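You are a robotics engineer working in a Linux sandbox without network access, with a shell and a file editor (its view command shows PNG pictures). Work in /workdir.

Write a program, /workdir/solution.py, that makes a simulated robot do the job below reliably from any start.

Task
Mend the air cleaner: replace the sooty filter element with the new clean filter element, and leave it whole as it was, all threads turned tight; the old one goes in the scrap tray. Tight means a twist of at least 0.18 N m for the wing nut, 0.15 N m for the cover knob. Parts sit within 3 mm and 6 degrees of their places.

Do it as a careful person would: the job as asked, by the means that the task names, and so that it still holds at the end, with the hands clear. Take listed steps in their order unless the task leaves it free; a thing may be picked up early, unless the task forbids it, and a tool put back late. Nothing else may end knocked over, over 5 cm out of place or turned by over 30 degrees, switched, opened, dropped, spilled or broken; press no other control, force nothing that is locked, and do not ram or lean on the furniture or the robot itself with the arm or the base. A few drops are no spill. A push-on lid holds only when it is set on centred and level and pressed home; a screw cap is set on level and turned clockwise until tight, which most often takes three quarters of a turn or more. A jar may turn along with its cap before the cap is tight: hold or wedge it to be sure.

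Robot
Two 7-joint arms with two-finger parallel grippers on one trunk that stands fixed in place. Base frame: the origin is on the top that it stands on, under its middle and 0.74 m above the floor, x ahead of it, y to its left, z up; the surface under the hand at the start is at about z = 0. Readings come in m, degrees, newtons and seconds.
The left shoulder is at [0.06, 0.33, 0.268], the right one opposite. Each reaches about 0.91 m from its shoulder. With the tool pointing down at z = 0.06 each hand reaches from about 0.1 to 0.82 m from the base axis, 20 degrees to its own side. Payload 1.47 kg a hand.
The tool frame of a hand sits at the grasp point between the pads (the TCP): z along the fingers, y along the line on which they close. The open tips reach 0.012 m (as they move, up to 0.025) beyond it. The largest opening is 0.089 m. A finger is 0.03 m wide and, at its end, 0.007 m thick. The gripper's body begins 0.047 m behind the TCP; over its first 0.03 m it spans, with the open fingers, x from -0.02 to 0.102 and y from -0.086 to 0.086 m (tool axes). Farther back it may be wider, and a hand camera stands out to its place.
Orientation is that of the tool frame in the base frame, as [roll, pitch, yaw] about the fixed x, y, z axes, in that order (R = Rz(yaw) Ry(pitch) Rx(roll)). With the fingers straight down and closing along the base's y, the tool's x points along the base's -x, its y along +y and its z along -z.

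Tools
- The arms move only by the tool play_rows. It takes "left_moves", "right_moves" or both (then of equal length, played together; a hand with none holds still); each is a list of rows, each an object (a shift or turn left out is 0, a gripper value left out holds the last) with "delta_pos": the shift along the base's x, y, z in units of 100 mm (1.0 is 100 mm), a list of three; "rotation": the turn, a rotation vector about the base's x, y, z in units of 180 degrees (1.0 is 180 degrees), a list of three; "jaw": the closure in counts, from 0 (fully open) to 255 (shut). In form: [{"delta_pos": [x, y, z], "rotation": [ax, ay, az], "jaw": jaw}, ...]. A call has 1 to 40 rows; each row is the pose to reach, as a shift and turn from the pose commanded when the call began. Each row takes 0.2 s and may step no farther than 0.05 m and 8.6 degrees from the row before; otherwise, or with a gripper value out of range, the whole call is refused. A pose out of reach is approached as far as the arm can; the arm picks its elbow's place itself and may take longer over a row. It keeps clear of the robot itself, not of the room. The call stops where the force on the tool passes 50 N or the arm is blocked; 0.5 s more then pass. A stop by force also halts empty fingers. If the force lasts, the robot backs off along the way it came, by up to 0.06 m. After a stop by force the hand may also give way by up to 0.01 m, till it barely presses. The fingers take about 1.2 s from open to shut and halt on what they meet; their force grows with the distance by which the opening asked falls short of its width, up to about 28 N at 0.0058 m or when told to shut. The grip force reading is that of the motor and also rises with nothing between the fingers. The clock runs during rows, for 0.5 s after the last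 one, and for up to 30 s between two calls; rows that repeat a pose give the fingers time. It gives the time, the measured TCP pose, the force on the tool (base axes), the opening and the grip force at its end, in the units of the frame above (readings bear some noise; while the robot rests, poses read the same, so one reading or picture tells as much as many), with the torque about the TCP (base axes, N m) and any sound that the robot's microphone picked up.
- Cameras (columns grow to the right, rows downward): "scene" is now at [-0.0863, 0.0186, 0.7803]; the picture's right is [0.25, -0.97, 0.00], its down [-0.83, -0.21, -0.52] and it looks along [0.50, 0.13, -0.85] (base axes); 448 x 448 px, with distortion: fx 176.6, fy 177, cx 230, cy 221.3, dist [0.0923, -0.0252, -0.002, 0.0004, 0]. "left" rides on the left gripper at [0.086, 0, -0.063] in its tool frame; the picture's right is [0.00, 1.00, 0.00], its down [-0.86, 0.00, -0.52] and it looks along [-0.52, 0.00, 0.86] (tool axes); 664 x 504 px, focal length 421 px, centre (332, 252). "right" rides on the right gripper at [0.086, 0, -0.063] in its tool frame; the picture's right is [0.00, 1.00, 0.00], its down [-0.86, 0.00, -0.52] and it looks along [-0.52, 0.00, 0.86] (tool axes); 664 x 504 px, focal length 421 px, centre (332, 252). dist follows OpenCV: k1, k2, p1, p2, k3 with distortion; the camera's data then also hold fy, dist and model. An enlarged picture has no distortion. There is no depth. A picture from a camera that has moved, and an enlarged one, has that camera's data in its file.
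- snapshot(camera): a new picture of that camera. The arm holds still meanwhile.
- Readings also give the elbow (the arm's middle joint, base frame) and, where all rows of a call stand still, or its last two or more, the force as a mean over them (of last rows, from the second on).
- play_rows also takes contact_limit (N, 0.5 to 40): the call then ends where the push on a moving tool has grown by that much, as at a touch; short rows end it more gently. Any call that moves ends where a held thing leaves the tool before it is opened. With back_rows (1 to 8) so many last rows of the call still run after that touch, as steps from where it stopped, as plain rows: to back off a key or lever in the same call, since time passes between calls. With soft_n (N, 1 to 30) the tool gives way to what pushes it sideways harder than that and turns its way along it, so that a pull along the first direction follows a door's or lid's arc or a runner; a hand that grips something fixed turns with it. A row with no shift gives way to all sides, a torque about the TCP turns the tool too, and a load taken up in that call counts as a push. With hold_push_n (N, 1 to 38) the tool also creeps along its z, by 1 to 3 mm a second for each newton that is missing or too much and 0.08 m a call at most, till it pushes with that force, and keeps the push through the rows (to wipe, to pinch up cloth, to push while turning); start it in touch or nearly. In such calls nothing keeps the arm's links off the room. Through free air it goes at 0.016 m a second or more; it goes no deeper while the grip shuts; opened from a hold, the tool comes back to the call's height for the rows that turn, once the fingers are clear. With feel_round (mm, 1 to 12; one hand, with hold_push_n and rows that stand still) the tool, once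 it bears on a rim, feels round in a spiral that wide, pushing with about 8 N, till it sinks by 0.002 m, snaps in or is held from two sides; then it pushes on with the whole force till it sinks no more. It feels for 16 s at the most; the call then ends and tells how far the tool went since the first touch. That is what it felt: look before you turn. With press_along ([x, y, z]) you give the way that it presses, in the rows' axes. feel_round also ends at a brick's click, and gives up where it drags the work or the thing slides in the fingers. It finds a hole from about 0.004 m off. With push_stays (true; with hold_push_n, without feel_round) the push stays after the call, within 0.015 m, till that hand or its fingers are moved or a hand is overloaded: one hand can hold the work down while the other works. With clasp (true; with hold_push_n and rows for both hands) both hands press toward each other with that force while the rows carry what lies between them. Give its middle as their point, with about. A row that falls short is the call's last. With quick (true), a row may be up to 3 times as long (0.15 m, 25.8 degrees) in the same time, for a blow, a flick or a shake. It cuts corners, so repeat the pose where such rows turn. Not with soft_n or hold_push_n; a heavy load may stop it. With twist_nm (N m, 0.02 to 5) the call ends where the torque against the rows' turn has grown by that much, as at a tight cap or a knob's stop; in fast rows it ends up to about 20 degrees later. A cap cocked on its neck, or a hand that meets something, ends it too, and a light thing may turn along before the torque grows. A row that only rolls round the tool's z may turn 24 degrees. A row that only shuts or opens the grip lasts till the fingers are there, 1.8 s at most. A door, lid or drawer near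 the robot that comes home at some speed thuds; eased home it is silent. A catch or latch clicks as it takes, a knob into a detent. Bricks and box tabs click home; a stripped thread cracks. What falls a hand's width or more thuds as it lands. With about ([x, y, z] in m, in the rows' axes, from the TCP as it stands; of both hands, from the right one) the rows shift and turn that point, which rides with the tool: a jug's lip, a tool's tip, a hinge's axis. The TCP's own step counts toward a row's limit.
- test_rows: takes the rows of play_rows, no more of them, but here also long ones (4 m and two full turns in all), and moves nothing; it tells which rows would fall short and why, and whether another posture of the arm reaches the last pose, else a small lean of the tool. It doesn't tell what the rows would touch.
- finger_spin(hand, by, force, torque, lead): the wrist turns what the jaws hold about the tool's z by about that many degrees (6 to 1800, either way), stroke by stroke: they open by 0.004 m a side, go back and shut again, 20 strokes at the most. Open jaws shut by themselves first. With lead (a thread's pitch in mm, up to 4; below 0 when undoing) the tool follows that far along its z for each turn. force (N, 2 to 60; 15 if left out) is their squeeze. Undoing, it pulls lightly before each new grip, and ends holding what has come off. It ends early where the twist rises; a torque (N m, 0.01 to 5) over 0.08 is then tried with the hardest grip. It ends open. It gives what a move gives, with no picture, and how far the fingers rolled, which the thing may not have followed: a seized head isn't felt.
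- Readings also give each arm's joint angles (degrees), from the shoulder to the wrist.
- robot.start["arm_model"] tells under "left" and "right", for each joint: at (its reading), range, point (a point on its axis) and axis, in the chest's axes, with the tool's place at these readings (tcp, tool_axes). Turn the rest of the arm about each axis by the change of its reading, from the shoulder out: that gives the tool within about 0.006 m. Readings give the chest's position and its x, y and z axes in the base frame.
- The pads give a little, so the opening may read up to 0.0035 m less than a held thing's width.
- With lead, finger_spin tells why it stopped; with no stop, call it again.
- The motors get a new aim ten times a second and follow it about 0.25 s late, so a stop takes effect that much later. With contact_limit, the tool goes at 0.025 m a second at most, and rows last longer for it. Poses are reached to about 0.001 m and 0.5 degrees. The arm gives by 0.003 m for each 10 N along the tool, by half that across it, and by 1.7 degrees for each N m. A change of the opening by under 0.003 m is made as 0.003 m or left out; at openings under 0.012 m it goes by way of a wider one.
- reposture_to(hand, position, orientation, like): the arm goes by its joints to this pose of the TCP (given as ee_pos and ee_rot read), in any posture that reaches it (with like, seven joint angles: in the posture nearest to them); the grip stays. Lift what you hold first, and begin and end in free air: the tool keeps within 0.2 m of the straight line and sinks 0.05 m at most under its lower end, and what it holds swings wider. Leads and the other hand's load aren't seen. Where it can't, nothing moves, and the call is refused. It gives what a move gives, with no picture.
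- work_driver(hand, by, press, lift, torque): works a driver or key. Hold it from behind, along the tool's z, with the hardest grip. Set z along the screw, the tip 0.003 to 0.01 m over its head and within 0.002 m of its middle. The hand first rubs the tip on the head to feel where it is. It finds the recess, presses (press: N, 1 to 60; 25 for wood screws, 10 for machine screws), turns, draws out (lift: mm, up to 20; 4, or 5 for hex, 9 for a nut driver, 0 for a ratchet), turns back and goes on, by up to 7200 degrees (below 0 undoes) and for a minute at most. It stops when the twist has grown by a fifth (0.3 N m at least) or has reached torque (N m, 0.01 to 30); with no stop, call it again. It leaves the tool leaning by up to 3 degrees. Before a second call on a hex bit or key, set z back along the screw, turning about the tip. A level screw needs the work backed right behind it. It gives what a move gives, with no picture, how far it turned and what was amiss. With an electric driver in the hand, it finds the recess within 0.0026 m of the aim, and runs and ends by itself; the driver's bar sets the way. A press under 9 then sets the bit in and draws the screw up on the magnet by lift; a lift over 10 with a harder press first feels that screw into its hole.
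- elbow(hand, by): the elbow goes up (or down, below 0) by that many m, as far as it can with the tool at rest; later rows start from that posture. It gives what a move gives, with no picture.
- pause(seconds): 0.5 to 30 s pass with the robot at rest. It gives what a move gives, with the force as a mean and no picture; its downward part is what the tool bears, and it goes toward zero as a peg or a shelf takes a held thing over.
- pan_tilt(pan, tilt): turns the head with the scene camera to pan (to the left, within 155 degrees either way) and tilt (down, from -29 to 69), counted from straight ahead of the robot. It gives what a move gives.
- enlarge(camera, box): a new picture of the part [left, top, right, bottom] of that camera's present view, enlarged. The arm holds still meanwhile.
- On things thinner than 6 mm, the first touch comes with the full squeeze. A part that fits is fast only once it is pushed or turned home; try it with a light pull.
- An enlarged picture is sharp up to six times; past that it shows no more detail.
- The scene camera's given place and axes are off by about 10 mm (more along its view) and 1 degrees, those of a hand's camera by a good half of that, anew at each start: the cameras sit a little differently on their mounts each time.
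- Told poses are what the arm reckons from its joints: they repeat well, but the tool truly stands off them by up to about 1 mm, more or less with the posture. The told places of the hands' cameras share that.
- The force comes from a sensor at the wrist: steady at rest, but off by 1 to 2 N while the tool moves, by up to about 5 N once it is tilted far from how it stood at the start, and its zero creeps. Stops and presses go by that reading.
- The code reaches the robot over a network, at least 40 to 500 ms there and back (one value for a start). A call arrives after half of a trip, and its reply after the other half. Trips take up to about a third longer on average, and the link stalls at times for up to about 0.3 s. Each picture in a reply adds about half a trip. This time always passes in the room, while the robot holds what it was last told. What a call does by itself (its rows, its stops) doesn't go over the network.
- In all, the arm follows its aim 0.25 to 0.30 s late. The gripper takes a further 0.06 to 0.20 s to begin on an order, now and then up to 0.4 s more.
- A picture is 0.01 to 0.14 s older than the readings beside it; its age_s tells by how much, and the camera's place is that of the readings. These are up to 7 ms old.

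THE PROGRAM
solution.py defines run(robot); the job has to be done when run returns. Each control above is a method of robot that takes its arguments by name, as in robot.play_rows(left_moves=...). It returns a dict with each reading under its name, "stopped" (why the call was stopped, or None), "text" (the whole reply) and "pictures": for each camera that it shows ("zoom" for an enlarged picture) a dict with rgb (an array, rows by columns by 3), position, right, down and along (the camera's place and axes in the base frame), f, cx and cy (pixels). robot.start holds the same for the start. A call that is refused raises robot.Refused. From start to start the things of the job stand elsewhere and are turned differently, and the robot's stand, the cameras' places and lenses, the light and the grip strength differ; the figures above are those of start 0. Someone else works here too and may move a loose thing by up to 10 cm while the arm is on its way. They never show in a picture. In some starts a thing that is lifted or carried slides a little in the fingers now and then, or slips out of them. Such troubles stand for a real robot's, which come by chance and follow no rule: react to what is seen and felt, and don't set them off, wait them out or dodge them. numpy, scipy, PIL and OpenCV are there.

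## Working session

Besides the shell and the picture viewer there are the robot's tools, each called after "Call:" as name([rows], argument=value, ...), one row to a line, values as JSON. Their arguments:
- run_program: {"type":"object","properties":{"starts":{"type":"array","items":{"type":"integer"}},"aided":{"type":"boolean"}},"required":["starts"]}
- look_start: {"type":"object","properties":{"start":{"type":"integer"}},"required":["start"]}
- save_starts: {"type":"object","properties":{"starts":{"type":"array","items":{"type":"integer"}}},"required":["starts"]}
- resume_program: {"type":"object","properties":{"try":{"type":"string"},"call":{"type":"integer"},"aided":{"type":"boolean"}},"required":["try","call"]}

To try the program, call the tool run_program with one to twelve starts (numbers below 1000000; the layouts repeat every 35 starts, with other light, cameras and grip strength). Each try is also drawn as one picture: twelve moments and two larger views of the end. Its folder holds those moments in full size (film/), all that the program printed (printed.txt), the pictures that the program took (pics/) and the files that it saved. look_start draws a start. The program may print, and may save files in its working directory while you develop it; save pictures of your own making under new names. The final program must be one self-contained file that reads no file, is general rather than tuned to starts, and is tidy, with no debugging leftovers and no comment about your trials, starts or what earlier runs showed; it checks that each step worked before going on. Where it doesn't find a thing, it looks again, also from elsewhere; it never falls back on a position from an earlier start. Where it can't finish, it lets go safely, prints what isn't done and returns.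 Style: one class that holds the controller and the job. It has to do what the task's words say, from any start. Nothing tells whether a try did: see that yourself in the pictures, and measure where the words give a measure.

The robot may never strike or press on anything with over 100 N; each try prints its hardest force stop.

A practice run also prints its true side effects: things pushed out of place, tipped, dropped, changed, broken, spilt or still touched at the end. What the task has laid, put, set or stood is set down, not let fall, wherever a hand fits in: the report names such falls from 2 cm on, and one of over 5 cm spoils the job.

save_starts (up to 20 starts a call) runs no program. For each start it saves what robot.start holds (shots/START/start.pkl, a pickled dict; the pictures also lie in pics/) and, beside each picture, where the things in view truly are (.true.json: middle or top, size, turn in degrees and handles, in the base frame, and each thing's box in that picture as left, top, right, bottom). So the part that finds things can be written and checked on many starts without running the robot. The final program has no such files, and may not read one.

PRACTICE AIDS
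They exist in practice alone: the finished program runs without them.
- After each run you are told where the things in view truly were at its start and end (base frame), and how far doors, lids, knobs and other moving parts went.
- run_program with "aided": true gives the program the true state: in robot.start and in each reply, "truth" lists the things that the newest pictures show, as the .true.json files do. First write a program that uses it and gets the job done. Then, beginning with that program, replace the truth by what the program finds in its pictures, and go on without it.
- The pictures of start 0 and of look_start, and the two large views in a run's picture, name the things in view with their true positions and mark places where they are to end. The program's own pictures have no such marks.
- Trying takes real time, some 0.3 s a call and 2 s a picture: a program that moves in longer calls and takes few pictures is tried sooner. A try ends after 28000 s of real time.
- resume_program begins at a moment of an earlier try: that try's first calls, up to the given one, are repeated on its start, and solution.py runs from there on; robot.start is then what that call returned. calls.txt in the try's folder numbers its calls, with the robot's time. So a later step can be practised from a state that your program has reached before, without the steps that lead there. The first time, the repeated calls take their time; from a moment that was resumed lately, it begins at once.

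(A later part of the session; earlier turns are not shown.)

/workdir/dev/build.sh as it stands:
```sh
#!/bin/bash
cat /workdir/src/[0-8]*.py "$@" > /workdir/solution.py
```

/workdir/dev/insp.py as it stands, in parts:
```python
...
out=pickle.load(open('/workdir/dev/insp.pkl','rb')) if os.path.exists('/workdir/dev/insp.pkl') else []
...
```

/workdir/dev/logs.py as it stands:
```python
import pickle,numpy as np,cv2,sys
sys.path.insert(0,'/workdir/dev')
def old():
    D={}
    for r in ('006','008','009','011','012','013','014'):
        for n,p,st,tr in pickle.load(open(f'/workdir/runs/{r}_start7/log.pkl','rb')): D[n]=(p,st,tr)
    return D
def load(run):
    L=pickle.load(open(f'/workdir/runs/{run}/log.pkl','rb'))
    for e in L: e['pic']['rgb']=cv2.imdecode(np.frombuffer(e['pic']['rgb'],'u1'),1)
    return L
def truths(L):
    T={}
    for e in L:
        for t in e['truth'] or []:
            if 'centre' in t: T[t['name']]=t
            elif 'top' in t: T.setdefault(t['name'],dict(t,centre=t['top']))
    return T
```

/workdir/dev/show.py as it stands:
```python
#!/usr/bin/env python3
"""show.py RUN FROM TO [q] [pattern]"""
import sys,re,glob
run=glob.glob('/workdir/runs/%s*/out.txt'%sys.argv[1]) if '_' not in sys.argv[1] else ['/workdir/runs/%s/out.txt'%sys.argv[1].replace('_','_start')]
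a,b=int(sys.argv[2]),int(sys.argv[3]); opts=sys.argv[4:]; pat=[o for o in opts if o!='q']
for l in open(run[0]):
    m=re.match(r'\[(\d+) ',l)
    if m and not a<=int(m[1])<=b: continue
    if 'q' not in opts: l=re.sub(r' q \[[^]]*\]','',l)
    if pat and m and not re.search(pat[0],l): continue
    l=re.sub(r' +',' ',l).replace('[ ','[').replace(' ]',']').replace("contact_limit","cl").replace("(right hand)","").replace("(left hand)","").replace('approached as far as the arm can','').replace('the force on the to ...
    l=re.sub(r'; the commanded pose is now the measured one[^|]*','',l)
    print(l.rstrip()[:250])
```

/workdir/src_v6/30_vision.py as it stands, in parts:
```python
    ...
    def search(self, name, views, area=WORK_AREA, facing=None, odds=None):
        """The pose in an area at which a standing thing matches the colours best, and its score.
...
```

```bash
cd /workdir; python3 dev/show.py 038_155 268 354 | grep -v "measure\|test " | cut -c1-260
```

```text
[268 822 1433] play r 9 [0.0501 -0.1701 0.2435 90.4] w 0.024 28.0 F [0.1 -0.4 1.5] Tz -0.02
[268 822 1433] TAKE right plate True
[269 847 1478] play r 4 [0.0501 -0.1702 0.3765 90.4] w 0.024 27.9 F [-0.3 -0.3 1.8] Tz -0.01
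[270 850 1484] repo r 0 [-0.0603 0.1801 0.3753 179.8] w 0.024 28.4 F [-0.3 -0.6 1.6] Tz -0.01
[272 854 1489] play r 2 [-0.0601 0.1796 0.4349 179.7] w 0.024 27.5 F [-0.4 -0.1 1.6] Tz -0.01
[273 856 1493] play r 6 [-0.0603 0.1799 0.4361 -135.] w 0.024 27.8 F [-0.2 -0.4 1.6] Tz 0.0
[274 858 1496] play r 5 [-0.06 0.1799 0.2417 -135.] w 0.024 28.2 F [-0.4 -0.7 1.8] Tz 0.0
[274 858 1496] approach right 48 -> 45 62.7s
[276 860 1501] look 27 right [-0.06 0.18 0.2407 -135. 0.1 0.1]
[276 860 1503] SET DOWN plate tilt 0 [-0.06 0.18 0.031 -137.595 -0.125 0.006]
[277 865 1509] play r 1 [-0.0598 0.1801 0.2405 -137.5] w 0.024 27.8 F [-0.1 -0.5 1.8] Tz -0.01
[280 870 1514] SLIPPED in play_rows
[281 872 1517] play r 1 [-0.06 0.1808 0.1457 -137.4] w 0.04 0.0 F [-0.3 -0.5 1.9] Tz -0.01
[282 874 1519] play r 5 [-0.0602 0.1803 0.2056 -137.4] w 0.04 0.1 F [-0.2 -0.3 2.] Tz -0.01
[283 876 1521] play r 1 [-0.0603 0.1803 0.2053 -137.4] w 0.04 0.0 F [-0.5 -0.3 1.9] Tz -0.01
[283 876 1521] FIND plate
[284 880 1526] play r 2 [-0.06 0.1805 0.2597 -137.4] w 0.04 0.1 F [-0.4 -0.8 2.4] Tz -0.01
[285 881 1527] play r 2 [-0.0869 0.165 0.2601 -150.] w 0.04 0.0 F [-0.3 -0.7 2.] Tz 0.0
[285 881 1527] approach right 48 -> 28 6.5s
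[287 883 1531] look 28 right [-0.0864 0.1652 0.26 -149.9 0. 0.1]
[287 883 1531] search plate 1 [-0.0603 0.1803 0. 60.] 0.74 err [0.7 -1.7 0. 3.] 0.2s
[289 887 1535] play r 2 [-0.0864 0.1652 0.26 -149.9] w 0.04 0.1 F [-0.4 -0.5 2.1] Tz -0.01
[290 889 1537] play r 3 [-0.0859 0.1657 0.1594 -150.] w 0.04 0.1 F [-0.3 -0.8 2.] Tz -0.01
[290 889 1537] approach right 48 -> 28 5.7s
[292 890 1540] look 29 right [-0.0858 0.1658 0.1598 -150. -0.1 -0.1]
[293 898 1549] play r 16 [-0.0608 0.2103 0.1605 89.8] w 0.04 0.0 F [-0.3 -0.4 2.] Tz -0.01
[293 898 1549] approach right 48 -> 12 8.1s
[295 899 1553] look 30 right [-0.0603 0.2101 0.1605 89.8 0.1 0.3]
[295 899 1598] MADE OUT plate [-0.0607 0.1823 0.0067] yaw 57 tilt 0 merit 0.90 TRUE [-0.061, 0.182, 0.007] yaw -123.0 tilt 0
[295 899 1598] FOUND plate [-0.061 0.182 0. 56.626 0. 0.]
[297 936 1627] play r 20 [-0.0608 0.1826 0.1603 -123.3] w 0.04 0.1 F [-0.2 -0.4 1.9] Tz -0.01
[298 938 1628] play r 2 [-0.0612 0.1817 0.1106 -123.4] w 0.04 0.0 F [0.1 0. 1.5] Tz -0.01
[298 938 1628] approach right 8 -> 4 30.4s
[299 939 1630] play r 1 [-0.0611 0.1815 0.1105 -123.4] w 0.04 0.0 F [0. -0.3 1.9] Tz -0.01
[301 941 1634] look 31 right [-0.0611 0.1815 0.1105 -123.4 0.1 -0.3]
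[301 941 1635] LINE UP right plate (array([-0.061, 0.182, 0.031, -123.429, 0. , 0.]), 'span 0.0240 price 4.0 after 0')
[302 944 1637] play r 1 [-0.0609 0.1827 0.1105 -123.4] w 0.04 0.0 F [-0.1 -0.5 1.9] Tz -0.01
[303 945 1638] play r 1 [-0.0612 0.1826 0.0758 -123.4] w 0.04 0.0 F [0.1 -0.9 1.6] Tz 0.0
[304 948 1641] play r 9 {'cl': 6} [-0.0612 0.1828 0.0309 -123.3] w 0.04 0.0 F [-0.1 -0.5 1.8] Tz -0.01
[305 950 1643] play r 1 [-0.0612 0.1828 0.0312 -123.4] w 0.024 27.7 F [-0.1 -0.6 2.3] Tz -0.01
[306 953 1647] play r 8 [-0.0609 0.1827 0.1106 -123.4] w 0.024 27.9 F [-0.1 -0.7 1.6] Tz -0.01
[306 953 1647] TAKE right plate True
[307 956 1653] play r 4 [-0.0608 0.1829 0.2413 -123.4] w 0.024 28.2 F [-0.1 -0.6 1.9] Tz -0.01
[308 958 1655] play r 2 [-0.0598 0.1807 0.2402 -134.8] w 0.024 27.9 F [-0.3 -0.5 1.5] Tz -0.01
[308 958 1655] approach right 48 -> 41 8.4s
[310 959 1659] look 32 right [-0.0598 0.1808 0.2403 -134.7 -0.1 0.2]
[310 959 1661] SET DOWN plate tilt 0 [-0.06 0.18 0.032 -135.001 -0.389 0.]
[311 963 1665] play r 1 [-0.0594 0.1807 0.2413 -135.2] w 0.024 27.2 F [-0.2 -0.5 1.7] Tz -0.01
[312 965 1668] play r 5 [-0.0597 0.1805 0.0674 -135.2] w 0.024 27.4 F [-0.2 -0.6 1.8] Tz -0.01
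[313 968 1672] play r 8 {'cl': 4} [-0.0595 0.1805 0.0387 -135.2] w 0.024 27.9 F [-0.1 -0.5 1.7] Tz 0.0
[314 971 1676] play r 6 {'cl': 3} [-0.0595 0.1805 0.0312 -135.2] w 0.024 28.0 F [-0.4 -0.2 2.4] Tz -0.01 stopped in row 6 : TOUCH; the commanded pose now lies on the row's line, as far along as the tool got
[315 972 1679] play r 1 [-0.0595 0.1805 0.0312 -135.2] w 0.04 0.0 F [-0.4 -0.4 2.1] Tz 0.0
[316 975 1681] play r 5 [-0.06 0.1798 0.0919 -135.1] w 0.04 0.0 F [-0.1 -0.4 1.7] Tz -0.01
[317 976 1683] play r 1 [-0.0591 0.1801 0.1122 -135.2] w 0.04 0.0 F [-0.2 -0.1 1.9] Tz -0.01
[317 976 1683] SET DOWN -> True
[319 978 1686] look 33 right [-0.0594 0.1801 0.1119 -135.1 0.1 -0.4]
[320 989 1704] play r 7 [-0.0597 0.1798 0.3703 -135.1] w 0.04 0.0 F [-0.2 -0.4 2.2] Tz -0.01
[321 991 1706] play r 2 [-0.0596 0.1799 0.3698 -135.1] w 0.04 0.1 F [-0.4 -0.3 1.9] Tz -0.01
[322 995 1710] repo r 0 [0.0508 -0.1702 0.3701 89.7] w 0.04 0.1 F [-0.3 -0.3 2.3] Tz 0.0
[324 1003 1723] play r 3 [0.0506 -0.17 0.2607 89.9] w 0.04 0.0 F [-0.5 -0.4 2.] Tz 0.0
[324 1003 1723] approach right 2 -> 0 35.8s
[325 1005 1725] play r 1 [0.0504 -0.1702 0.2607 89.9] w 0.0748 0.1 F [-0.2 -0.2 2.2] Tz -0.01
[327 1007 1728] look 34 right [0.0504 -0.1702 0.2607 89.9 0. 0.]
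[327 1007 1731] LINE UP right sleeve (array([0.05 , -0.17 , 0.132, 89.86 , 0. , 0.]), 'span 0.0560 price 0.0 after 0')
[328 1012 1736] play r 1 [0.0504 -0.1702 0.2607 89.9] w 0.0748 0.0 F [-0.3 -0.2 2.1] Tz -0.01
[329 1014 1737] play r 2 [0.0511 -0.1705 0.2144 89.9] w 0.0748 0.1 F [-0.1 -0.5 2.] Tz -0.01
[330 1019 1743] play r 17 {'cl': 6} [0.0506 -0.1699 0.1319 89.9] w 0.0748 0.0 F [-0.2 -0.4 2.4] Tz 0.0
[331 1021 1747] play r 1 [0.0507 -0.1699 0.132 89.9] w 0.056 16.5 F [-0.3 -0.4 2.4] Tz 0.0
[332 1025 1753] play r 13 [0.0509 -0.1706 0.261 89.8] w 0.056 16.4 F [-0.2 -0.1 2.] Tz -0.01
[332 1025 1753] TAKE right sleeve True
[333 1042 1788] play r 4 [0.0868 -0.1304 0.3715 94.7] w 0.056 15.9 F [-0.2 -0.4 1.4] Tz 0.0
[334 1044 1792] play r 4 [0.1056 -0.2009 0.4501 99.2] w 0.056 16.4 F [-0.3 -0.2 1.9] Tz -0.01
[335 1045 1795] play r 2 [0.1407 -0.1699 0.3946 89.7] w 0.056 16.4 F [-0.4 -0.4 2.1] Tz 0.0
[338 1051 1802] SLIPPED in reposture_to
[339 1053 1804] play r 1 [0.2005 -0.0195 0.4397 60.2] w 0.0724 0.2 F [-0.2 -0.3 2.] Tz -0.01
[340 1055 1806] play r 5 [0.2002 -0.0199 0.4993 60.2] w 0.0724 0.1 F [-0.3 -0.3 2.] Tz -0.01
[341 1056 1808] play r 1 [0.2002 -0.02 0.4993 60.2] w 0.0724 0.1 F [-0.4 -0.3 2.] Tz -0.01
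[341 1056 1808] FIND sleeve
[342 1058 1810] play r 2 [0.2153 0.0058 0.4995 60.2] w 0.0724 0.1 F [-0.5 -0.3 2.3] Tz -0.01
[343 1061 1813] play r 6 [0.2155 0.0062 0.26 60.1] w 0.0724 0.0 F [-0.5 0.2 2.] Tz -0.01
[343 1061 1813] approach right 48 -> 8 5.5s
[345 1062 1817] look 35 right [0.2151 0.0063 0.2597 60.2 0.2 0.]
[345 1062 1817] search sleeve 1 [0.1935 -0.0124 0. 24.] 0.57 err [3.5 1.6 0. -1.] 0.3s
[346 1066 1821] play r 2 [0.2082 0.0136 0.2598 59.7] w 0.0724 0.0 F [-0.5 -0.3 2.1] Tz -0.01
[347 1068 1823] play r 3 [0.2087 0.0135 0.1631 59.7] w 0.0724 0.2 F [0.1 -0.1 2.2] Tz -0.01
[347 1068 1823] approach right 48 -> 8 5.3s
[349 1069 1826] look 36 right [0.2087 0.0134 0.1628 59.7 -0.3 -0.2]
[350 1075 1831] play r 16 [0.1633 -0.012 0.1627 -179.7] w 0.0724 0.2 F [-0.4 -0.4 1.8] Tz -0.01
[350 1075 1831] approach right 48 -> 24 5.1s
[352 1076 1835] look 37 right [0.1634 -0.012 0.1627 -179.9 0.1 0.1]
[352 1076 1859] MADE OUT sleeve [0.1904 -0.0144 0.0209] yaw 25 tilt 0 merit 0.98 TRUE [0.19, -0.014, 0.021] yaw 25.0 tilt 0
[352 1076 1859] FOUND sleeve [0.19 -0.014 0. 24.628 0. 0.]
[352 1076 1859] FIND sleeve
[353 1104 1879] play r 3 [0.1639 -0.0126 0.2606 -179.9] w 0.0724 0.0 F [-0.4 -0.3 2.1] Tz -0.01
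[354 1106 1882] play r 2 [0.1608 -0.0143 0.2603 -179.8] w 0.0724 0.1 F [-0.2 -0.4 1.8] Tz -0.01
[354 1106 1882] approach right 48 -> 24 22.4s
GAVE UP the sleeve could not be taken
Not finished: the sleeve could not be taken. Not put in place: old element, new element, sleeve, plate, nut, cover, knob.
```

```bash
cd /workdir; cat > dev/t43.py <<'E'
import re,glob,sys
for f in sorted(glob.glob('runs/03[3458]_start*/out.txt')):
    held=None; out=[]; grip=None; lastlook=False
    for l in open(f):
        m=re.search(r'TAKE (\w+) ([a-z ]+) True',l)
        if m: held=m[2]; out.append('|'+held[:3]+('(%d)'%grip if held=='sleeve' else '')); 
        m=re.search(r' w ([\d.]+) ([\d.]+) F',l)
        if m: grip=float(m[2])
        if 'SLIPPED' in l or 'FIND' in l and held: out.append('SLIP'); held=None
        if 'SET DOWN ->' in l or re.search('FIT .* True',l) or 'SCRAP' in l: held=None
        m=re.search(r'measure ([a-z ]+) shift \[\s*(\S+)\s+(\S+)\s+(\S+)\s+(\S+)\s+(\S+)',l)
        if m and m[1]==held and lastlook:
            x,z,p=float(m[2]),float(m[4]),float(m[6])
            if abs(z)>2 or abs(x)>2.5 or abs(p)>3: out.append('[x%.0f z%.0f p%.0f]'%(x,z,p))
        lastlook=' look ' in l
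    s=''.join(out); s=re.sub(r'\|(kno|cov|nut|pla|old|new)(?=\||$)','',s)
    print(f[5:-8],s)
E
python3 dev/t43.py; cd dev; cat > /tmp/mem.py <<'E'
import resource,runpy,sys
sys.argv=['plan.py','6']
runpy.run_path('/workdir/dev/plan.py',run_name='__main__')
print('peak MB',resource.getrusage(resource.RUSAGE_SELF).ru_maxrss/1024)
E
cd /workdir; dev/build.sh; OMP_NUM_THREADS=1 timeout 500 python3 /tmp/mem.py | cut -c1-300
```

```text
033_start0 |sle(17)|sle(1)
033_start11 |sle(14)|sle(1)[x-2 z2 p-6]
033_start15 |sle(12)|sle(1)SLIP|sle(1)[x4 z1 p-5]|plaSLIP
033_start34 |sle(12)
033_start4 |kno[x-0 z-2 p0]|sle(13)|old[x0 z-5 p0]|sle(1)
033_start6 |sle(16)|sle(2)
034_start1 |knoSLIP|kno[x-3 z-6 p4]|sle(15)SLIP|sle(2)|sle(1)|plaSLIP|covSLIP|kno[x-2 z-6 p4]|kno[x-2 z-5 p4]SLIP
034_start12 |cov[x-0 z-5 p0]|sle(13)|oldSLIP|oldSLIP|newSLIP|sle(2)SLIP|sle(1)|sle(1)|plaSLIP|nut[x8 z-15 p1]|nutSLIP|cov[x0 z-5 p0]
034_start14 |kno[x-1 z-2 p0]|covSLIP|nut[x-2 z-2 p-4]|sle(16)|oldSLIP|oldSLIP
034_start18 |nut[x-0 z3 p1]|sle(15)|sle(1)
034_start2 |nut[x1 z3 p-9]|plaSLIP|sle(16)|oldSLIP|sle(1)|nut[x-3 z-2 p2][x4 z4 p-2]
034_start22 |knoSLIP|kno[x-4 z-6 p2]|nut[x0 z2 p-6]|sle(13)|sle(2)[x0 z-2 p0]|kno[x-4 z-8 p3]|knoSLIP
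034_start25 |sle(14)|sle(0)[x1 z-5 p0]|covSLIP|kno[x-4 z-4 p-10]
034_start26 |sle(16)|new[x9 z0 p8]|sle(1)SLIP|sle(1)|plaSLIP
034_start33 |nutSLIP|sle(16)|sle(1)|plaSLIP|covSLIP|knoSLIP
034_start34 |plaSLIP|plaSLIP|sle(12)|newSLIP
034_start8 |kno[x-6 z5 p1]|sle(13)|oldSLIP|sle(1)[x-0 z-4 p0]
034_start9 |knoSLIP|sle(13)|sle(1)|nutSLIP|covSLIP
035_start106 |nut[x-1 z0 p-5]|sle(15)|sle(1)
035_start110 |kno[x0 z-4 p0]|cov[x0 z-4 p-0]|sle(15)[x1 z-4 p0]|new[x-1 z-3 p-4]|new[x0 z-2 p0]|sle(2)[x1 z-3 p0]|kno[x-0 z-3 p0]
035_start114 |covSLIP|cov[x1 z-6 p0]SLIP
035_start115 |sle(15)|sle(1)[x0 z-4 p0]|pla[x-0 z-2 p-0]
035_start118 |knoSLIP|cov[x2 z-2 p4]|sle(13)[x2 z-4 p0]|sle(2)[x-0 z-7 p-0]|sle(1)[x1 z-2 p1][x-2 z1 p-6]|sle(2)[x-2 z0 p-6]|sle(1)[x-1 z-3 p0]|cov[x0 z-7 p-0][x-6 z11 p-12]
035_start119 |sle(13)|newSLIP|sle(1)
035_start120 |sle(13)|sle(1)[x1 z-9 p0]SLIP|sle(1)|sle(1)|pla[x-2 z2 p-8]
035_start123 |sle(13)|sle(1)[x2 z-3 p1][x-2 z-6 p-6]|sle(1)[x-2 z-0 p-6]|sle(1)[x0 z-3 p-0]|pla[x-0 z1 p-5]
035_start126 |nut[x1 z4 p4]|sle(14)|sle(1)[x0 z-4 p0]|nut[x-1 z-2 p0]|kno[x-1 z-3 p0]
035_start128 |sle(16)|sle(2)[x1 z-5 p0]|pla[x-0 z-2 p0]
035_start130 |sle(13)|new[x-1 z-7 p0]|sle(1)[x2 z-3 p0][x-2 z-8 p-5]|sle(1)|pla[x5 z5 p-9]|plaSLIP|nutSLIP
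035_start139 |nut[x-0 z1 p-4]|sle(11)[x0 z-5 p-0]|sle(1)[x0 z-2 p0]|pla[x0 z-2 p1]
038_start148 |kno[x3 z-2 p1]|cov[x3 z0 p1]|nut[x3 z-2 p1]|sle(15)|old[x3 z-0 p1]|sle(1)[x-3 z2 p-7]
038_start149 |sle(16)|sle(2)
038_start152 |sle(11)[x1 z-3 p0]|old[x-0 z-7 p-1]|new[x-0 z-12 p2]SLIP
038_start153 |nut[x0 z-3 p-1]
038_start154 |sle(12)|sle(1)SLIP
038_start155 |plaSLIP|sle(16)SLIP
038_start158 |kno[x-1 z-2 p0]|sle(12)|sle(1)[x0 z-3 p0]
038_start161 |sle(12)SLIP|sle(1)|sle(1)SLIP|sle(2)[x1 z-4 p0]|sle(2)[x-0 z-3 p0]|cov[x-0 z-6 p-0]
038_start163 |sle(13)|sle(1)SLIP|sle(14)
038_start165 |kno[x-1 z-2 p0]|nut[x-1 z0 p-4]|sle(15)[x0 z-4 p1]|new[x-1 z-0 p-3]|sle(1)|cov[x0 z-3 p-0]
038_start170 |sle(14)|sle(2)
038_start172 |nut[x0 z-2 p-0]|sle(16)[x0 z-7 p1]|sle(1)|pla[x-0 z-3 p1]|nut[x2 z0 p-6]
6 cpu 78 t 444 rep 23 halved 9 carried 9.6 exposed 0.00 cal l [(0, 0.32), (-150, 0.4), (150, 0.32)] (gap 7) cal l [(150, 0.24), (-30, 0.24)] l:kno l:cov (gap 12) l:nut l:pla l:sle l:old l:new l:sle l:pla l:nut l:cov l:kno
peak MB 782.73046875
```

```bash
cd /workdir; python3 dev/show.py 038_163 305 320 q | grep -v "test " | cut -c1-260; echo; python3 dev/show.py 038_163 450 480 | grep -v "test " | cut -c1-220; echo;  python3 dev/show.py 038_165 325 340 q | grep -v "test " | cut -c1-260
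```

```text
[306 854 1563] play r 1 [0.2503 0.2118 0.1399 -179.7] w 0.0751 0.0 F [0. 0.1 0.1] Tz 0.0 q [44 28 31 99 -17 58 -99]
[307 858 1567] play r 16 [0.2091 -0.2916 0.1393 53.8] w 0.0756 0.0 F [0.2 0.2 0.3] Tz 0.0 q [17 -48 11 169 -2 76 -30]
[307 858 1567] approach right 14 -> 1 7.7s
[308 860 1568] play r 1 [0.2095 -0.2906 0.1389 53.8] w 0.0583 0.1 F [0.3 0.1 0.2] Tz -0.01 q [17 -48 11 169 -2 76 -30]
[310 861 1572] look 32 right [0.2095 -0.2906 0.1389 53.8 19.8 0.]
[310 861 1575] measure new element shift [-0.3 0.3 -0.7 -0.1 0. 0.] merit 0.88 err [-0.5 0.4 -0.7 -0.1] 2.7s
[310 861 1575] LINE UP right new element (array([0.209, -0.291, 0.059, 53.923, 20. , -0.]), 'span 0.0400 price 1.7 after 0')
[311 866 1580] play r 1 [0.2091 -0.2916 0.1403 53.8] w 0.0583 0.1 F [0.5 0.2 0.2] Tz -0.02 q [17 -49 11 169 -2 77 -30]
[312 868 1582] play r 1 [0.2091 -0.2916 0.105 53.7] w 0.0583 0.0 F [0.2 0. 0.4] Tz -0.01 q [17 -44 12 172 -2 68 -29]
[313 870 1585] play r 9 {'cl': 6} [0.2089 -0.2919 0.0596 53.8] w 0.0583 0.0 F [0.3 0.3 0.5] Tz 0.01 q [16 -33 13 176 -2 55 -26]
[314 872 1587] play r 1 [0.2089 -0.2918 0.0597 53.8] w 0.0 22.1 F [0.2 0.3 0.5] Tz 0.01 q [16 -34 13 176 -2 55 -26]
[317 878 1592] play r 1 [0.2089 -0.2918 0.0596 53.8] w 0.058 0.0 F [0.3 0.2 0.4] Tz 0.01 q [16 -34 13 176 -2 55 -26]
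[318 880 1594] play r 5 [0.2093 -0.2919 0.1198 53.8] w 0.058 0.0 F [0.3 0.1 0.1] Tz -0.01 q [17 -46 11 171 -2 72 -29]
[319 881 1596] play r 1 [0.2085 -0.2919 0.1399 53.8] w 0.058 0.0 F [0.1 0.2 0.3] Tz -0.01 q [17 -48 10 169 -2 77 -30]
[319 881 1596] TAKE right new element False
[320 889 1606] play r 6 [0.2095 -0.2919 0.3704 53.8] w 0.058 0.1 F [0.1 0. 0.2] Tz -0.01 q [16 -48 7 130 -6 114 -35]
DONE

[450 1289 2259] play r 3 [0.2499 0.2111 0.1291 -180.] w 0.0583 0.0 F [0.2 0.1 0.7] Tz 0.0
[450 1289 2259] approach right 2 -> 0 9.9s
[451 1290 2261] play r 1 [0.2497 0.2108 0.1289 -180.] w 0.0751 0.0 F [0. 0.1 0.2] Tz 0.0
[453 1292 2264] look 51 right [0.2497 0.2108 0.1289 180. 0.1 -0.1]
[453 1292 2266] measure sleeve shift [0.1 0.1 -0.1 -0. 0. 0.] merit 0.95 err [-0.4 0. -0.1 0.2] 1.7s
[453 1292 2266] LINE UP right sleeve (array([0.25 , 0.211, 0.049, -179.813, 0. , -0.]), 'span 0.0560 price 0.0 after 0')
[454 1296 2268] play r 1 [0.2487 0.2112 0.1291 -179.4] w 0.0751 0.0 F [-0.1 0.1 0.4] Tz 0.0
[455 1297 2270] play r 1 [0.249 0.2111 0.0935 -179.5] w 0.0751 0.1 F [0.1 0.3 0.2] Tz 0.0
[456 1300 2272] play r 9 {'cl': 6} [0.2492 0.211 0.0487 -179.5] w 0.0751 0.1 F [0.1 0.4 0.3] Tz 0.01
[457 1302 2275] play r 1 [0.2493 0.2111 0.0492 -179.5] w 0.0516 1.8 F [0.1 0. 0.7] Tz 0.0
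[458 1305 2279] play r 8 [0.2488 0.211 0.1297 -179.5] w 0.0516 1.4 F [0.2 0.1 0.1] Tz -0.01
[458 1305 2279] TAKE right sleeve True
[460 1315 2299] play r 4 [0.2381 0.1615 0.2579 159.7] w 0.0516 1.9 F [0.4 -0.4 -0.2] Tz 0.0
[461 1319 2305] play r 11 [0.0985 -0.1772 0.2759 91.1] w 0.052 2.0 F [-0.2 0.2 0.2] Tz 0.0
[464 1323 2310] SLIPPED in play_rows
[465 1325 2312] play r 1 [0.0995 -0.1703 0.261 90.3] w 0.072 0.0 F [0. 0.1 0.3] Tz 0.01
[466 1327 2314] play r 6 [0.0993 -0.1701 0.3206 90.3] w 0.072 0.2 F [0.1 0.1 0.1] Tz -0.01
[467 1328 2315] play r 1 [0.0992 -0.1699 0.3204 90.3] w 0.072 0.2 F [0. 0.1 0.2] Tz 0.0
[467 1328 2315] FIND sleeve
[468 1331 2320] play r 1 [0.0994 -0.1703 0.3298 90.3] w 0.072 0.1 F [-0.2 0. 0.2] Tz -0.01
[469 1332 2321] play r 2 [0.0997 -0.1393 0.3299 90.3] w 0.072 0.1 F [0. 0.4 0.3] Tz 0.01
[469 1332 2321] approach right 48 -> 13 6.3s
[471 1334 2325] look 52 right [0.0996 -0.1394 0.3296 90.3 0. 0.1]
[472 1340 2330] play r 16 [0.0736 -0.1853 0.3306 -150.2] w 0.072 0.0 F [0.1 0.2 0.3] Tz 0.0
[472 1340 2330] approach right 48 -> 29 5.4s
[474 1341 2333] look 53 right [0.0736 -0.1853 0.3305 -150.4 0. -0.3]
[474 1341 2334] measure sleeve shift [1. -0.3 0.8 -0.5 0. 0.] merit 0.95 err [-0.2 -0. 0.8 -0.4] 0.6s
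[474 1341 2335] measure sleeve shift [1. 0.2 -0.4 0.4 0. 0.] merit 0.56 err [-0.2 -0.1 41.4 -0.4] 0.4s
[474 1341 2336] measure sleeve shift [-0.3 -0.2 0.8 5.8 -0. -0.1] merit 0.95 err [-0.2 -0. 0.8 -0.4] 0.3s
[474 1341 2337] measure sleeve shift [0.1 2.4 0.4 2.5 0. 0.1] merit 0.56 err [-0.2 -0.1 41.4 -0.4] 0.3s
[474 1341 2338] measure sleeve shift [3.5 2.6 -0.4 -4.1 0. 1.9] merit 0.34 err [0.7 -3.9 28.3 -5.3] 0.3s
[474 1341 2338] measure sleeve shift [-1.5 -2.6 -0.4 -1.9 -0. -2.2] merit 0.34 err [1. 1.7 26.8 -5.2] 0.3s
[474 1341 2341] measure sleeve shift [-3.2 2. -1.6 3.4 9.1 5.9] merit 0.56 err [-0.2 -0.1 41.1 -0.4] 0.6s
[474 1341 2342] measure sleeve shift [-1.1 0.5 -0.2 -1.7 -2.7 2.7] merit 0.28 err [10.2 41.6 -15.8 -34.7] 0.7s
[474 1341 2343] measure sleeve shift [-1.9 -0.4 4.8 -0.2 3.5 0.8] merit 0.26 err [3.2 52.5 -45. -74.2] 1.0s
[474 1341 2345] measure sleeve shift [2.3 -0.5 1. 13.4 -4.8 2.] merit 0.34 err [-19.1 -27.1 -43.8 23.1] 1.2s
[474 1341 2348] measure sleeve shift [0.6 -1. 0.6 -1.6 6.4 -2.8] merit 0.36 err [-10.9 -20.7 -33.3 14.9] 1.8s
[474 1341 2352] measure sleeve shift [0.1 0.1 0. 0. -0.1 0.1] merit 0.95 err [-0.2 -0. 0.8 -0.4] 3.4s
[474 1341 2355] measure sleeve shift [0.1 0.1 0. 0. -0.1 0.1] merit 0.95 err [-0.2 -0. 0.8 -0.4] 1.0s
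[474 1341 2356] MADE OUT sleeve [0.0998 -0.169 0.1033] yaw 90 tilt 0 merit 0.95 TRUE [0.1, -0.169, 0.103] yaw 90.0 tilt 0
[474 1341 2356] FOUND sleeve stack [0.1 -0.169 0.083 89.572 0. 0.]
[476 1371 2383] play r 3 [0.1031 -0.2455 0.3626 -170.3] w 0.072 0.1 F [-0.3 0. 0.2] Tz 0.0
[477 1374 2386] play r 10 [0.1327 -0.1988 0.3721 116.8] w 0.072 0.1 F [-0.2 0.2 0.4] Tz 0.0
[478 1376 2388] play r 4 [0.1001 -0.1696 0.2602 89.5] w 0.072 0.1 F [-0.3 0.1 0.5] Tz 0.01
[478 1376 2388] approach right 2 -> 0 31.9s
[479 1377 2389] play r 1 [0.1003 -0.1695 0.2603 89.6] w 0.0751 0.1 F [-0.1 0. 0.2] Tz 0.01
DONE

[326 935 1671] look 33 left [-0.0892 -0.1697 0.3999 -149.9 0.4 -0.1]
[327 940 1678] play l 16 [0.0503 -0.1406 0.4 89.9] w 0.0889 0.0 F [0. 0. 0.1] Tz -0.01 q [-127 -80 -35 80 -86 145 -130]
[328 942 1681] play l 2 [0.05 -0.1402 0.3202 90.1] w 0.0889 0.0 F [0.3 -0.2 -0.2] Tz -0.01 q [-132 -93 -37 96 -88 143 -126]
[328 942 1681] approach left 48 -> 13 10.0s
[330 943 1684] look 34 left [0.0499 -0.1402 0.3205 90.1 -0.2 0.1]
[330 943 1685] measure cleaner shift [12. -5. 7.8 -0. -0.3 -0.3] merit 0.75 err [-106.5 -218.6 0. -46.1] 0.9s
[330 943 1686] measure cleaner shift [-8.9 -7.1 7.2 0. 0.1 0.2] merit 0.69 err [-104.1 -239.3 0. -46.] 0.8s
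[330 943 1688] measure cleaner shift [-1.6 11.5 5.9 0. 0. 0.4] merit 0.73 err [-122.5 -232. 0. -46.] 2.0s
[330 943 1688] measure cleaner shift [-0. -0.5 0.7 -0. -0. -0.1] merit 0.78 err [-110.8 -229.9 0. -45.9] 0.2s
[330 943 1689] measure cleaner shift [0. 0.4 0.5 -0.1 -0. 0.1] merit 0.76 err [-111.5 -229.9 0. -45.9] 0.2s
[330 943 1689] measure cleaner shift [-0.1 0.1 -0.5 -0. 0. 0.1] merit 0.75 err [-111.3 -230. -0. -45.9] 0.2s
[332 955 1702] play l 4 [0.0498 -0.1701 0.3203 59.6] w 0.0889 0.0 F [-0.7 0. 0.1] Tz 0.0 q [-130 -91 -40 90 -91 140 -162]
[333 957 1704] play l 3 [0.0497 -0.1699 0.2402 59.7] w 0.0889 0.0 F [-0.2 -0.2 0.1] Tz -0.01 q [-135 -101 -45 102 -95 136 -161]
[333 957 1704] approach left 24 -> 4 15.2s
[335 959 1708] look 35 left [0.0498 -0.17 0.2399 59.7 0. -0.1]
[336 962 1712] play l 8 [0.0502 -0.1702 0.2398 -120.1] w 0.0889 0.1 F [0.4 -0.3 -0.4] Tz -0.01 q [-134 -102 -44 102 -96 137 19]
[338 964 1715] look 36 left [0.0499 -0.1699 0.2399 -120.3 -0. 0.2]
[338 964 1716] measure cleaner shift [-0.3 -0.3 -0.9 -0. 0.1 0.1] merit 0.82 err [-110.8 -230.1 -0. -45.9] 1.3s
[338 964 1718] measure cleaner shift [-0.2 -0.1 -0.9 -0. -0.1 -0.1] merit 0.82 err [-111.2 -230.1 -0. -46.] 0.9s
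[338 964 1722] approach left 2 -> None 4.1s
[338 964 1722] LINE UP left new element None
[338 964 1722] TAKE left new element False
[339 975 1731] play l 4 [0.0496 -0.1695 0.3698 -120.3] w 0.0889 0.1 F [-0.1 -0.1 0.3] Tz -0.01 q [-127 -83 -38 80 -91 143 17]
[340 977 1734] play l 2 [0.0496 -0.1695 0.3698 -120.3] w 0.0889 0.1 F [0.4 0.3 0.2] Tz 0.0 q [-127 -83 -38 81 -91 143 17]
DONE
```

```bash
cd /workdir; python3 dev/show.py 038_165 645 700 | grep -v "test " | cut -c1-240; echo; python3 dev/show.py 038_165 445 492 | grep -E "look|measure|TAKE|FIND|MADE|cl'" | cut -c1-240
```

```text
[645 1790 2972] play r 1 [0.1801 -0.0788 0.1081 75.2] w 0.046 0.0 F [-1. 0. 1.5] Tz 0.0
[647 1791 2976] look 68 right [0.1801 -0.0788 0.1081 75.2 0.1 -0.]
[647 1791 2976] measure knob shift [-0.1 0.1 0.1 0.1 0. 0.] merit 0.85 err [-1. -0.9 0.1 0.3] 0.4s
[647 1791 2976] LINE UP right knob (array([0.18 , -0.08 , 0.028, 75.278, 0. , 0.]), 'span 0.0305 price 0.0 after 0')
[648 1793 2978] play r 1 [0.1801 -0.0803 0.1071 75.2] w 0.046 0.0 F [-0.6 -0.3 1.4] Tz 0.0
[649 1794 2980] play r 1 [0.1799 -0.0804 0.0727 75.2] w 0.046 0.0 F [-0.9 0. 1.4] Tz 0.0
[650 1797 2983] play r 9 {'cl': 6} [0.1804 -0.08 0.0279 75.2] w 0.046 0.1 F [-0.9 -0.2 1.5] Tz 0.01
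[651 1799 2985] play r 1 [0.1804 -0.08 0.0281 75.2] w 0.0308 27.3 F [-0.9 -0.3 1.8] Tz 0.0
[652 1801 2988] play r 8 [0.1804 -0.0808 0.1069 75.2] w 0.0308 27.7 F [-0.8 -0.2 1.2] Tz 0.0
[652 1801 2988] TAKE right knob True
[654 1805 2994] play r 4 [0.1806 -0.0806 0.2389 75.2] w 0.0308 27.6 F [-0.8 -0.2 1.2] Tz 0.0
[655 1808 2999] play r 14 [0.0503 -0.1707 0.2385 179.9] w 0.0308 27.9 F [-0.7 -0.1 1.2] Tz 0.0
[655 1808 2999] approach right 24 -> 10 10.9s
[657 1810 3003] look 69 right [0.0505 -0.1709 0.2386 179.8 -0.1 -0.2]
[657 1810 3003] measure knob shift [-1.1 0.2 -1.2 0.1 0.4 0.] merit 0.70 err [0.7 -0.1 -1.1 -0.1] 0.5s
[657 1810 3004] measure cleaner shift [0.1 0.1 0.2 -0. 0. 0.] merit 0.90 err [-1.3 -0.3 -0. -0.] 0.1s
[658 1812 3006] play r 1 [0.0484 -0.1705 0.2393 -179.7] w 0.0308 28.8 F [-0.8 -0.2 1.2] Tz 0.0
[659 1813 3008] play r 1 [0.0481 -0.1701 0.2162 -179.7] w 0.0308 28.1 F [-0.9 -0.4 1.4] Tz 0.01
[660 1815 3010] play r 3 {'cl': 4} [0.0481 -0.1703 0.2065 -179.8] w 0.0308 28.2 F [-0.7 -0.2 1.2] Tz 0.0
[661 1817 3013] play r 6 {'cl': 3} [0.0484 -0.1699 0.2018 -179.7] w 0.0308 27.9 F [-0.7 -0.4 2.1] Tz 0.01 stopped in row 5 : TOUCH; the commanded pose now lies on the row's line, as far along as the tool got
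[662 1823 3023] play r 25 [0.0505 -0.1705 0.2014 -0.4] w 0.0308 28.3 F [-3.8 1.6 0.8] Tz -0.02
[663 1824 3025] play r 1 [0.0506 -0.1707 0.204 -0.2] w 0.0308 27.7 F [-0.7 -0.1 1.2] Tz 0.0
[664 1826 3027] play r 3 {'cl': 4} [0.051 -0.1709 0.2097 -0.1] w 0.0308 28.2 F [-0.8 -0.3 0.9] Tz 0.0
[665 1832 3036] play r 25 [0.0483 -0.1709 0.2032 179.8] w 0.0308 28.0 F [-0.7 -0.3 1.1] Tz 0.0
[666 1838 3042] play r 25 [0.0508 -0.1702 0.2013 -0.3] w 0.0308 27.8 F [-0.9 -0.3 1.2] Tz 0.0
[667 1839 3044] play r 1 [0.0512 -0.1708 0.204 -0.2] w 0.0308 28.1 F [-0.5 -0.1 1.2] Tz 0.0
[668 1840 3046] play r 3 {'cl': 4} [0.0512 -0.1709 0.2091 -0.2] w 0.0308 28.3 F [-0.8 -0.3 1.3] Tz -0.01
[669 1846 3052] play r 25 [0.049 -0.1705 0.2028 179.7] w 0.0308 28.3 F [-0.6 -0.3 1.3] Tz 0.01
[670 1848 3054] play r 4 [0.0489 -0.1707 0.2394 179.7] w 0.0308 27.9 F [-0.7 -0.2 1.1] Tz 0.0
[670 1848 3054] FIT knob False
[672 1850 3057] play r 1 [0.0488 -0.1704 0.2411 179.7] w 0.0308 27.7 F [-0.8 -0.1 1.1] Tz 0.0
[673 1851 3059] play r 2 [0.0488 -0.1704 0.2411 179.6] w 0.0308 27.9 F [-0.8 -0.1 1.2] Tz -0.01
[673 1851 3059] approach right 24 -> 10 4.9s
[675 1853 3063] look 70 right [0.0488 -0.1704 0.2411 179.6 -0.3 -0.1]
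[675 1853 3063] measure knob shift [0.4 -0. -0. 0.5 2.3 0.] merit 0.77 err [1.4 -0.6 0.5 0.2] tilt 2 0.5s
[675 1853 3063] measure cleaner shift [0. 0. 0.1 0. 0. 0.] merit 0.88 err [-1.3 -0.3 -0. -0.] 0.1s
[676 1856 3066] play r 1 [0.0483 -0.17 0.2408 -179.8] w 0.0304 28.3 F [-0.7 -0.4 1.] Tz 0.0
[677 1857 3067] play r 1 [0.0484 -0.1698 0.2159 -179.8] w 0.0304 28.0 F [-0.8 -0.3 1.] Tz 0.0
[678 1858 3069] play r 3 {'cl': 4} [0.0483 -0.1701 0.2059 -179.8] w 0.0304 27.4 F [-0.8 -0.3 1.2] Tz 0.01
[679 1860 3071] play r 6 {'cl': 3} [0.0485 -0.1698 0.2019 -179.8] w 0.0304 28.1 F [-0.8 -0.4 1.8] Tz 0.01 stopped in row 4 : TOUCH; the commanded pose now lies on the row's line, as far along as the tool got
[680 1866 3078] play r 25 [0.0501 -0.1707 0.2014 -0.4] w 0.0304 27.9 F [-3.8 1.6 0.9] Tz 0.0
[681 1867 3079] play r 1 [0.0507 -0.1711 0.2037 -0.2] w 0.0304 28.1 F [-0.8 -0.3 1.2] Tz 0.0
[682 1869 3081] play r 3 {'cl': 4} [0.0507 -0.1705 0.2096 -0.2] w 0.0304 28.4 F [-0.8 -0.2 1.1] Tz 0.0
[683 1875 3087] play r 25 [0.0492 -0.1706 0.203 179.7] w 0.0304 28.1 F [-0.9 0.1 0.9] Tz 0.02
[684 1881 3094] play r 25 [0.0504 -0.1706 0.2013 -0.4] w 0.0304 27.7 F [-3.5 1.3 0.8] Tz 0.0
[685 1882 3095] play r 1 [0.0512 -0.1711 0.2044 -0.2] w 0.0304 28.2 F [-0.9 -0.1 1.2] Tz -0.01
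[686 1884 3097] play r 3 {'cl': 4} [0.0509 -0.1709 0.2091 -0.1] w 0.0304 27.7 F [-0.5 -0.3 1.7] Tz 0.0
[687 1890 3105] play r 25 [0.0494 -0.1706 0.2033 179.6] w 0.0304 28.0 F [-1.1 0. 1.2] Tz 0.01
[688 1891 3107] play r 4 [0.0491 -0.1707 0.2409 179.5] w 0.0304 28.2 F [-0.7 0. 1.3] Tz -0.01
[688 1891 3107] FIT knob False
[690 1907 3135] play r 4 [0.1789 -0.0797 0.2414 164.3] w 0.0304 28.0 F [-0.8 -0.1 1.2] Tz -0.01
[691 1908 3136] play r 1 [0.1792 -0.0797 0.239 164.3] w 0.0304 27.7 F [-0.8 0. 1.2] Tz 0.0
[691 1908 3136] approach right 48 -> 10 16.4s
[693 1910 3139] look 71 right [0.1791 -0.0797 0.2391 164.3 -2.7 0.]
[693 1910 3140] measure knob shift [0.3 -0. 0.1 0.6 1.8 0.] merit 0.78 err [0.1 -0.1 -0.4 -0.5] tilt 1 0.5s
[693 1910 3140] SET DOWN knob tilt 0 [0.18 -0.08 0.029 163.813 -4.546 0.073]
[694 1912 3142] play r 1 [0.1793 -0.0798 0.2388 163.9] w 0.0304 27.4 F [-0.8 -0.1 1.1] Tz -0.01
[695 1914 3145] play r 5 [0.1795 -0.0799 0.0639 163.9] w 0.0304 27.6 F [-0.6 0.1 1.1] Tz -0.01
[696 1917 3148] play r 8 {'cl': 4} [0.1795 -0.0797 0.0347 163.9] w 0.0304 27.7 F [-0.8 -0.3 1.3] Tz 0.0
[697 1919 3151] play r 6 {'cl': 3} [0.1795 -0.0795 0.0282 163.9] w 0.0304 27.8 F [-0.6 -0.1 1.4] Tz 0.0 stopped in row 5 : TOUCH; the commanded pose now lies on the row's line, as far along as the tool got
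[698 1921 3152] play r 1 [0.1793 -0.0795 0.0282 163.9] w 0.046 0.1 F [-0.7 -0.1 1.3] Tz 0.0
[699 1923 3154] play r 5 [0.1801 -0.0797 0.0884 163.9] w 0.046 0.2 F [-0.7 -0.1 1.3] Tz 0.0
[700 1924 3156] play r 1 [0.1796 -0.0792 0.1083 163.8] w 0.046 0.1 F [-0.8 -0.2 1.2] Tz 0.0
[700 1924 3156] SET DOWN -> True
DONE

[445 1258 2195] play r 9 {'cl': 6} [-0.1 -0.5693 0.0496 -45.] w 0.0753 0.0 F [-0.7 0. 0.8] Tz 0.0
[452 1271 2209] FIND sleeve
[456 1276 2216] look 48 right [-0.0848 -0.5957 0.2601 -60. -0.2 -0.1]
[460 1284 2226] look 49 right [-0.0824 -0.5882 0.1629 -59.9 0. 0.1]
[463 1292 2236] look 50 right [-0.1275 -0.562 0.1627 180. 0.2 0.1]
[463 1292 2237] measure sleeve shift [-3. -0.8 0.3 2.7 0. 0.] merit 0.97 err [0.3 -0.1 0.3 -0.3] 0.6s
[463 1292 2238] measure sleeve shift [-3. 0.8 -0.2 -2.7 0. 0.] merit 0.51 err [0.3 -0.1 41.2 -0.3] 0.6s
[463 1292 2241] measure sleeve shift [-0.1 0.3 0.2 -0.2 0. -0.1] merit 0.97 err [0.3 -0.1 0.2 -0.3] 1.0s
[463 1292 2244] measure sleeve shift [0.6 -0.8 0.2 -0.1 0. 1.8] merit 0.52 err [0.7 0.2 41.2 -0.3] 0.8s
[463 1292 2247] measure sleeve shift [-2. 7.1 -1. -4. 0. 0.] merit 0.32 err [-4. -6.7 27. -2.3] 0.7s
[463 1292 2247] measure sleeve shift [1.5 -6.2 -0.8 -0.8 0. 0.3] merit 0.28 err [-4. -6.6 27.3 -1.8] 0.4s
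[463 1292 2251] measure sleeve shift [-0. 0.4 -0.1 0.6 -0.3 0.7] merit 0.97 err [0.3 -0.1 0.3 -0.2] 0.9s
[463 1292 2253] measure sleeve shift [0.1 -0.3 0.7 -0.4 -0.6 -0.2] merit 0.51 err [0.7 0.3 41.2 -0.1] 1.6s
[463 1292 2257] measure sleeve shift [-0.4 -0.2 -3.7 0.9 4.1 -2.] merit 0.28 err [-1.3 3.4 32. -4.7] 2.3s
[463 1292 2262] measure sleeve shift [-0.6 -0. 0.7 -3.4 6.6 1.4] merit 0.31 err [1.8 -0.4 25.4 -6.3] 3.4s
[463 1292 2267] measure sleeve shift [3.8 3.7 -5.5 13.9 10.6 -0.2] merit 0.32 err [8.2 -11.9 39.4 14.4] 3.6s
[463 1292 2270] measure sleeve shift [0.1 -0.1 -0. 0.1 -0.2 -0.1] merit 0.97 err [0.3 -0.1 0.3 -0.2] 2.6s
[463 1292 2273] measure sleeve shift [0.1 -0.1 -0. 0.1 -0.2 -0.1] merit 0.97 err [0.3 -0.1 0.3 -0.2] 0.9s
[463 1292 2274] MADE OUT sleeve [-0.0947 -0.5641 0.0208] yaw 135 tilt 0 merit 0.97 TRUE [-0.095, -0.564, 0.021] yaw -45.0 tilt 0
[468 1331 2302] look 51 right [-0.0946 -0.5647 0.1296 -45.4 -0.1 -0.3]
[468 1331 2302] measure sleeve shift [-0.2 0.1 0.4 0.1 0. 0.] merit 0.95 err [0.3 -0.3 0.6 -0.2] 0.6s
[471 1338 2309] play r 9 {'cl': 6} [-0.0949 -0.564 0.0561 -45.4] w 0.0749 0.0 F [-1.1 0.4 1.7] Tz -0.01 stopped in row 9 : TOUCH; the commanded pose now lies on the row's line, as far along as the tool got
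[474 1342 2314] TAKE right sleeve False
[478 1346 2320] look 52 right [-0.0949 -0.5645 0.1286 -45.4 0. 0.2]
[478 1346 2323] measure sleeve shift [12.2 -7.9 0.1 3.5 0. 0.] merit 0.11 err [59.3 8.9 0.4 7.3] 2.9s
[478 1346 2323] FIND sleeve
[482 1358 2336] look 53 right [-0.0793 -0.5905 0.2602 -59.6 0. -0.2]
[486 1366 2345] look 54 right [-0.1378 -0.5873 0.1629 -60.1 -0.1 0.]
[490 1373 2353] look 55 right [-0.1841 -0.5615 0.2427 179.9 0.2 0.]
[490 1373 2354] measure sleeve shift [4. -0.4 0.3 -1.1 0. 0.] merit 0.97 err [1. 0.5 0.3 -0.1] 0.7s
[490 1373 2355] measure sleeve shift [4. 0.4 -0.1 1.1 0. 0.] merit 0.48 err [1. 0.5 41.1 -0.1] 0.7s
[490 1373 2356] measure sleeve shift [0.1 -0.4 0.3 0.7 0. 0.1] merit 0.96 err [1. 0.5 0.3 -0.1] 0.4s
[490 1373 2358] measure sleeve shift [-0.3 0.1 0. -0.4 0. -2.1] merit 0.50 err [1.5 0.9 41. -0.] 0.4s
[490 1373 2361] measure sleeve shift [-0.8 2.3 -1.2 -2.8 0. -0.1] merit 0.29 err [-1.4 0.1 26.8 -4.1] 0.9s
[490 1373 2362] measure sleeve shift [1.3 -0.4 -0.3 2.4 0. 1.1] merit 0.28 err [2.3 -0.7 28. 0.3] 0.9s
[490 1373 2370] measure sleeve shift [0. 0.1 -0.4 -0. -0.3 0.2] merit 0.97 err [1. 0.5 0.2 -0.1] 2.8s
[490 1373 2375] measure sleeve shift [0.2 -0.3 1.1 0.2 0.1 -0.3] merit 0.51 err [1.4 1. 41.1 0.1] 3.4s
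[490 1373 2378] measure sleeve shift [1.1 -1.1 2. 5. -1.9 -2.3] merit 0.34 err [-0.3 -2. 31.3 -0.1] 1.2s
[490 1373 2380] measure sleeve shift [-2.5 0.5 -4.4 -2.1 -0.4 0.7] merit 0.33 err [-0.7 -4.4 27.4 1.] 1.8s
[490 1373 2383] measure sleeve shift [-1.3 -0. 2.3 -18.9 1.9 -0.] merit 0.23 err [0.3 2.6 38.2 2.9] 2.2s
[490 1373 2384] measure sleeve shift [0.1 -0.1 -0.1 0.1 -0.3 -0.1] merit 0.97 err [1. 0.5 0.2 -0.1] 0.6s
[490 1373 2386] measure sleeve shift [0.1 -0.1 -0.1 0.1 -0.3 -0.1] merit 0.97 err [1. 0.5 0.2 -0.1] 0.7s
[490 1373 2386] MADE OUT sleeve [-0.156 -0.5585 0.0208] yaw 131 tilt 0 merit 0.97 TRUE [-0.157, -0.559, 0.021] yaw -49.0 tilt 0
```

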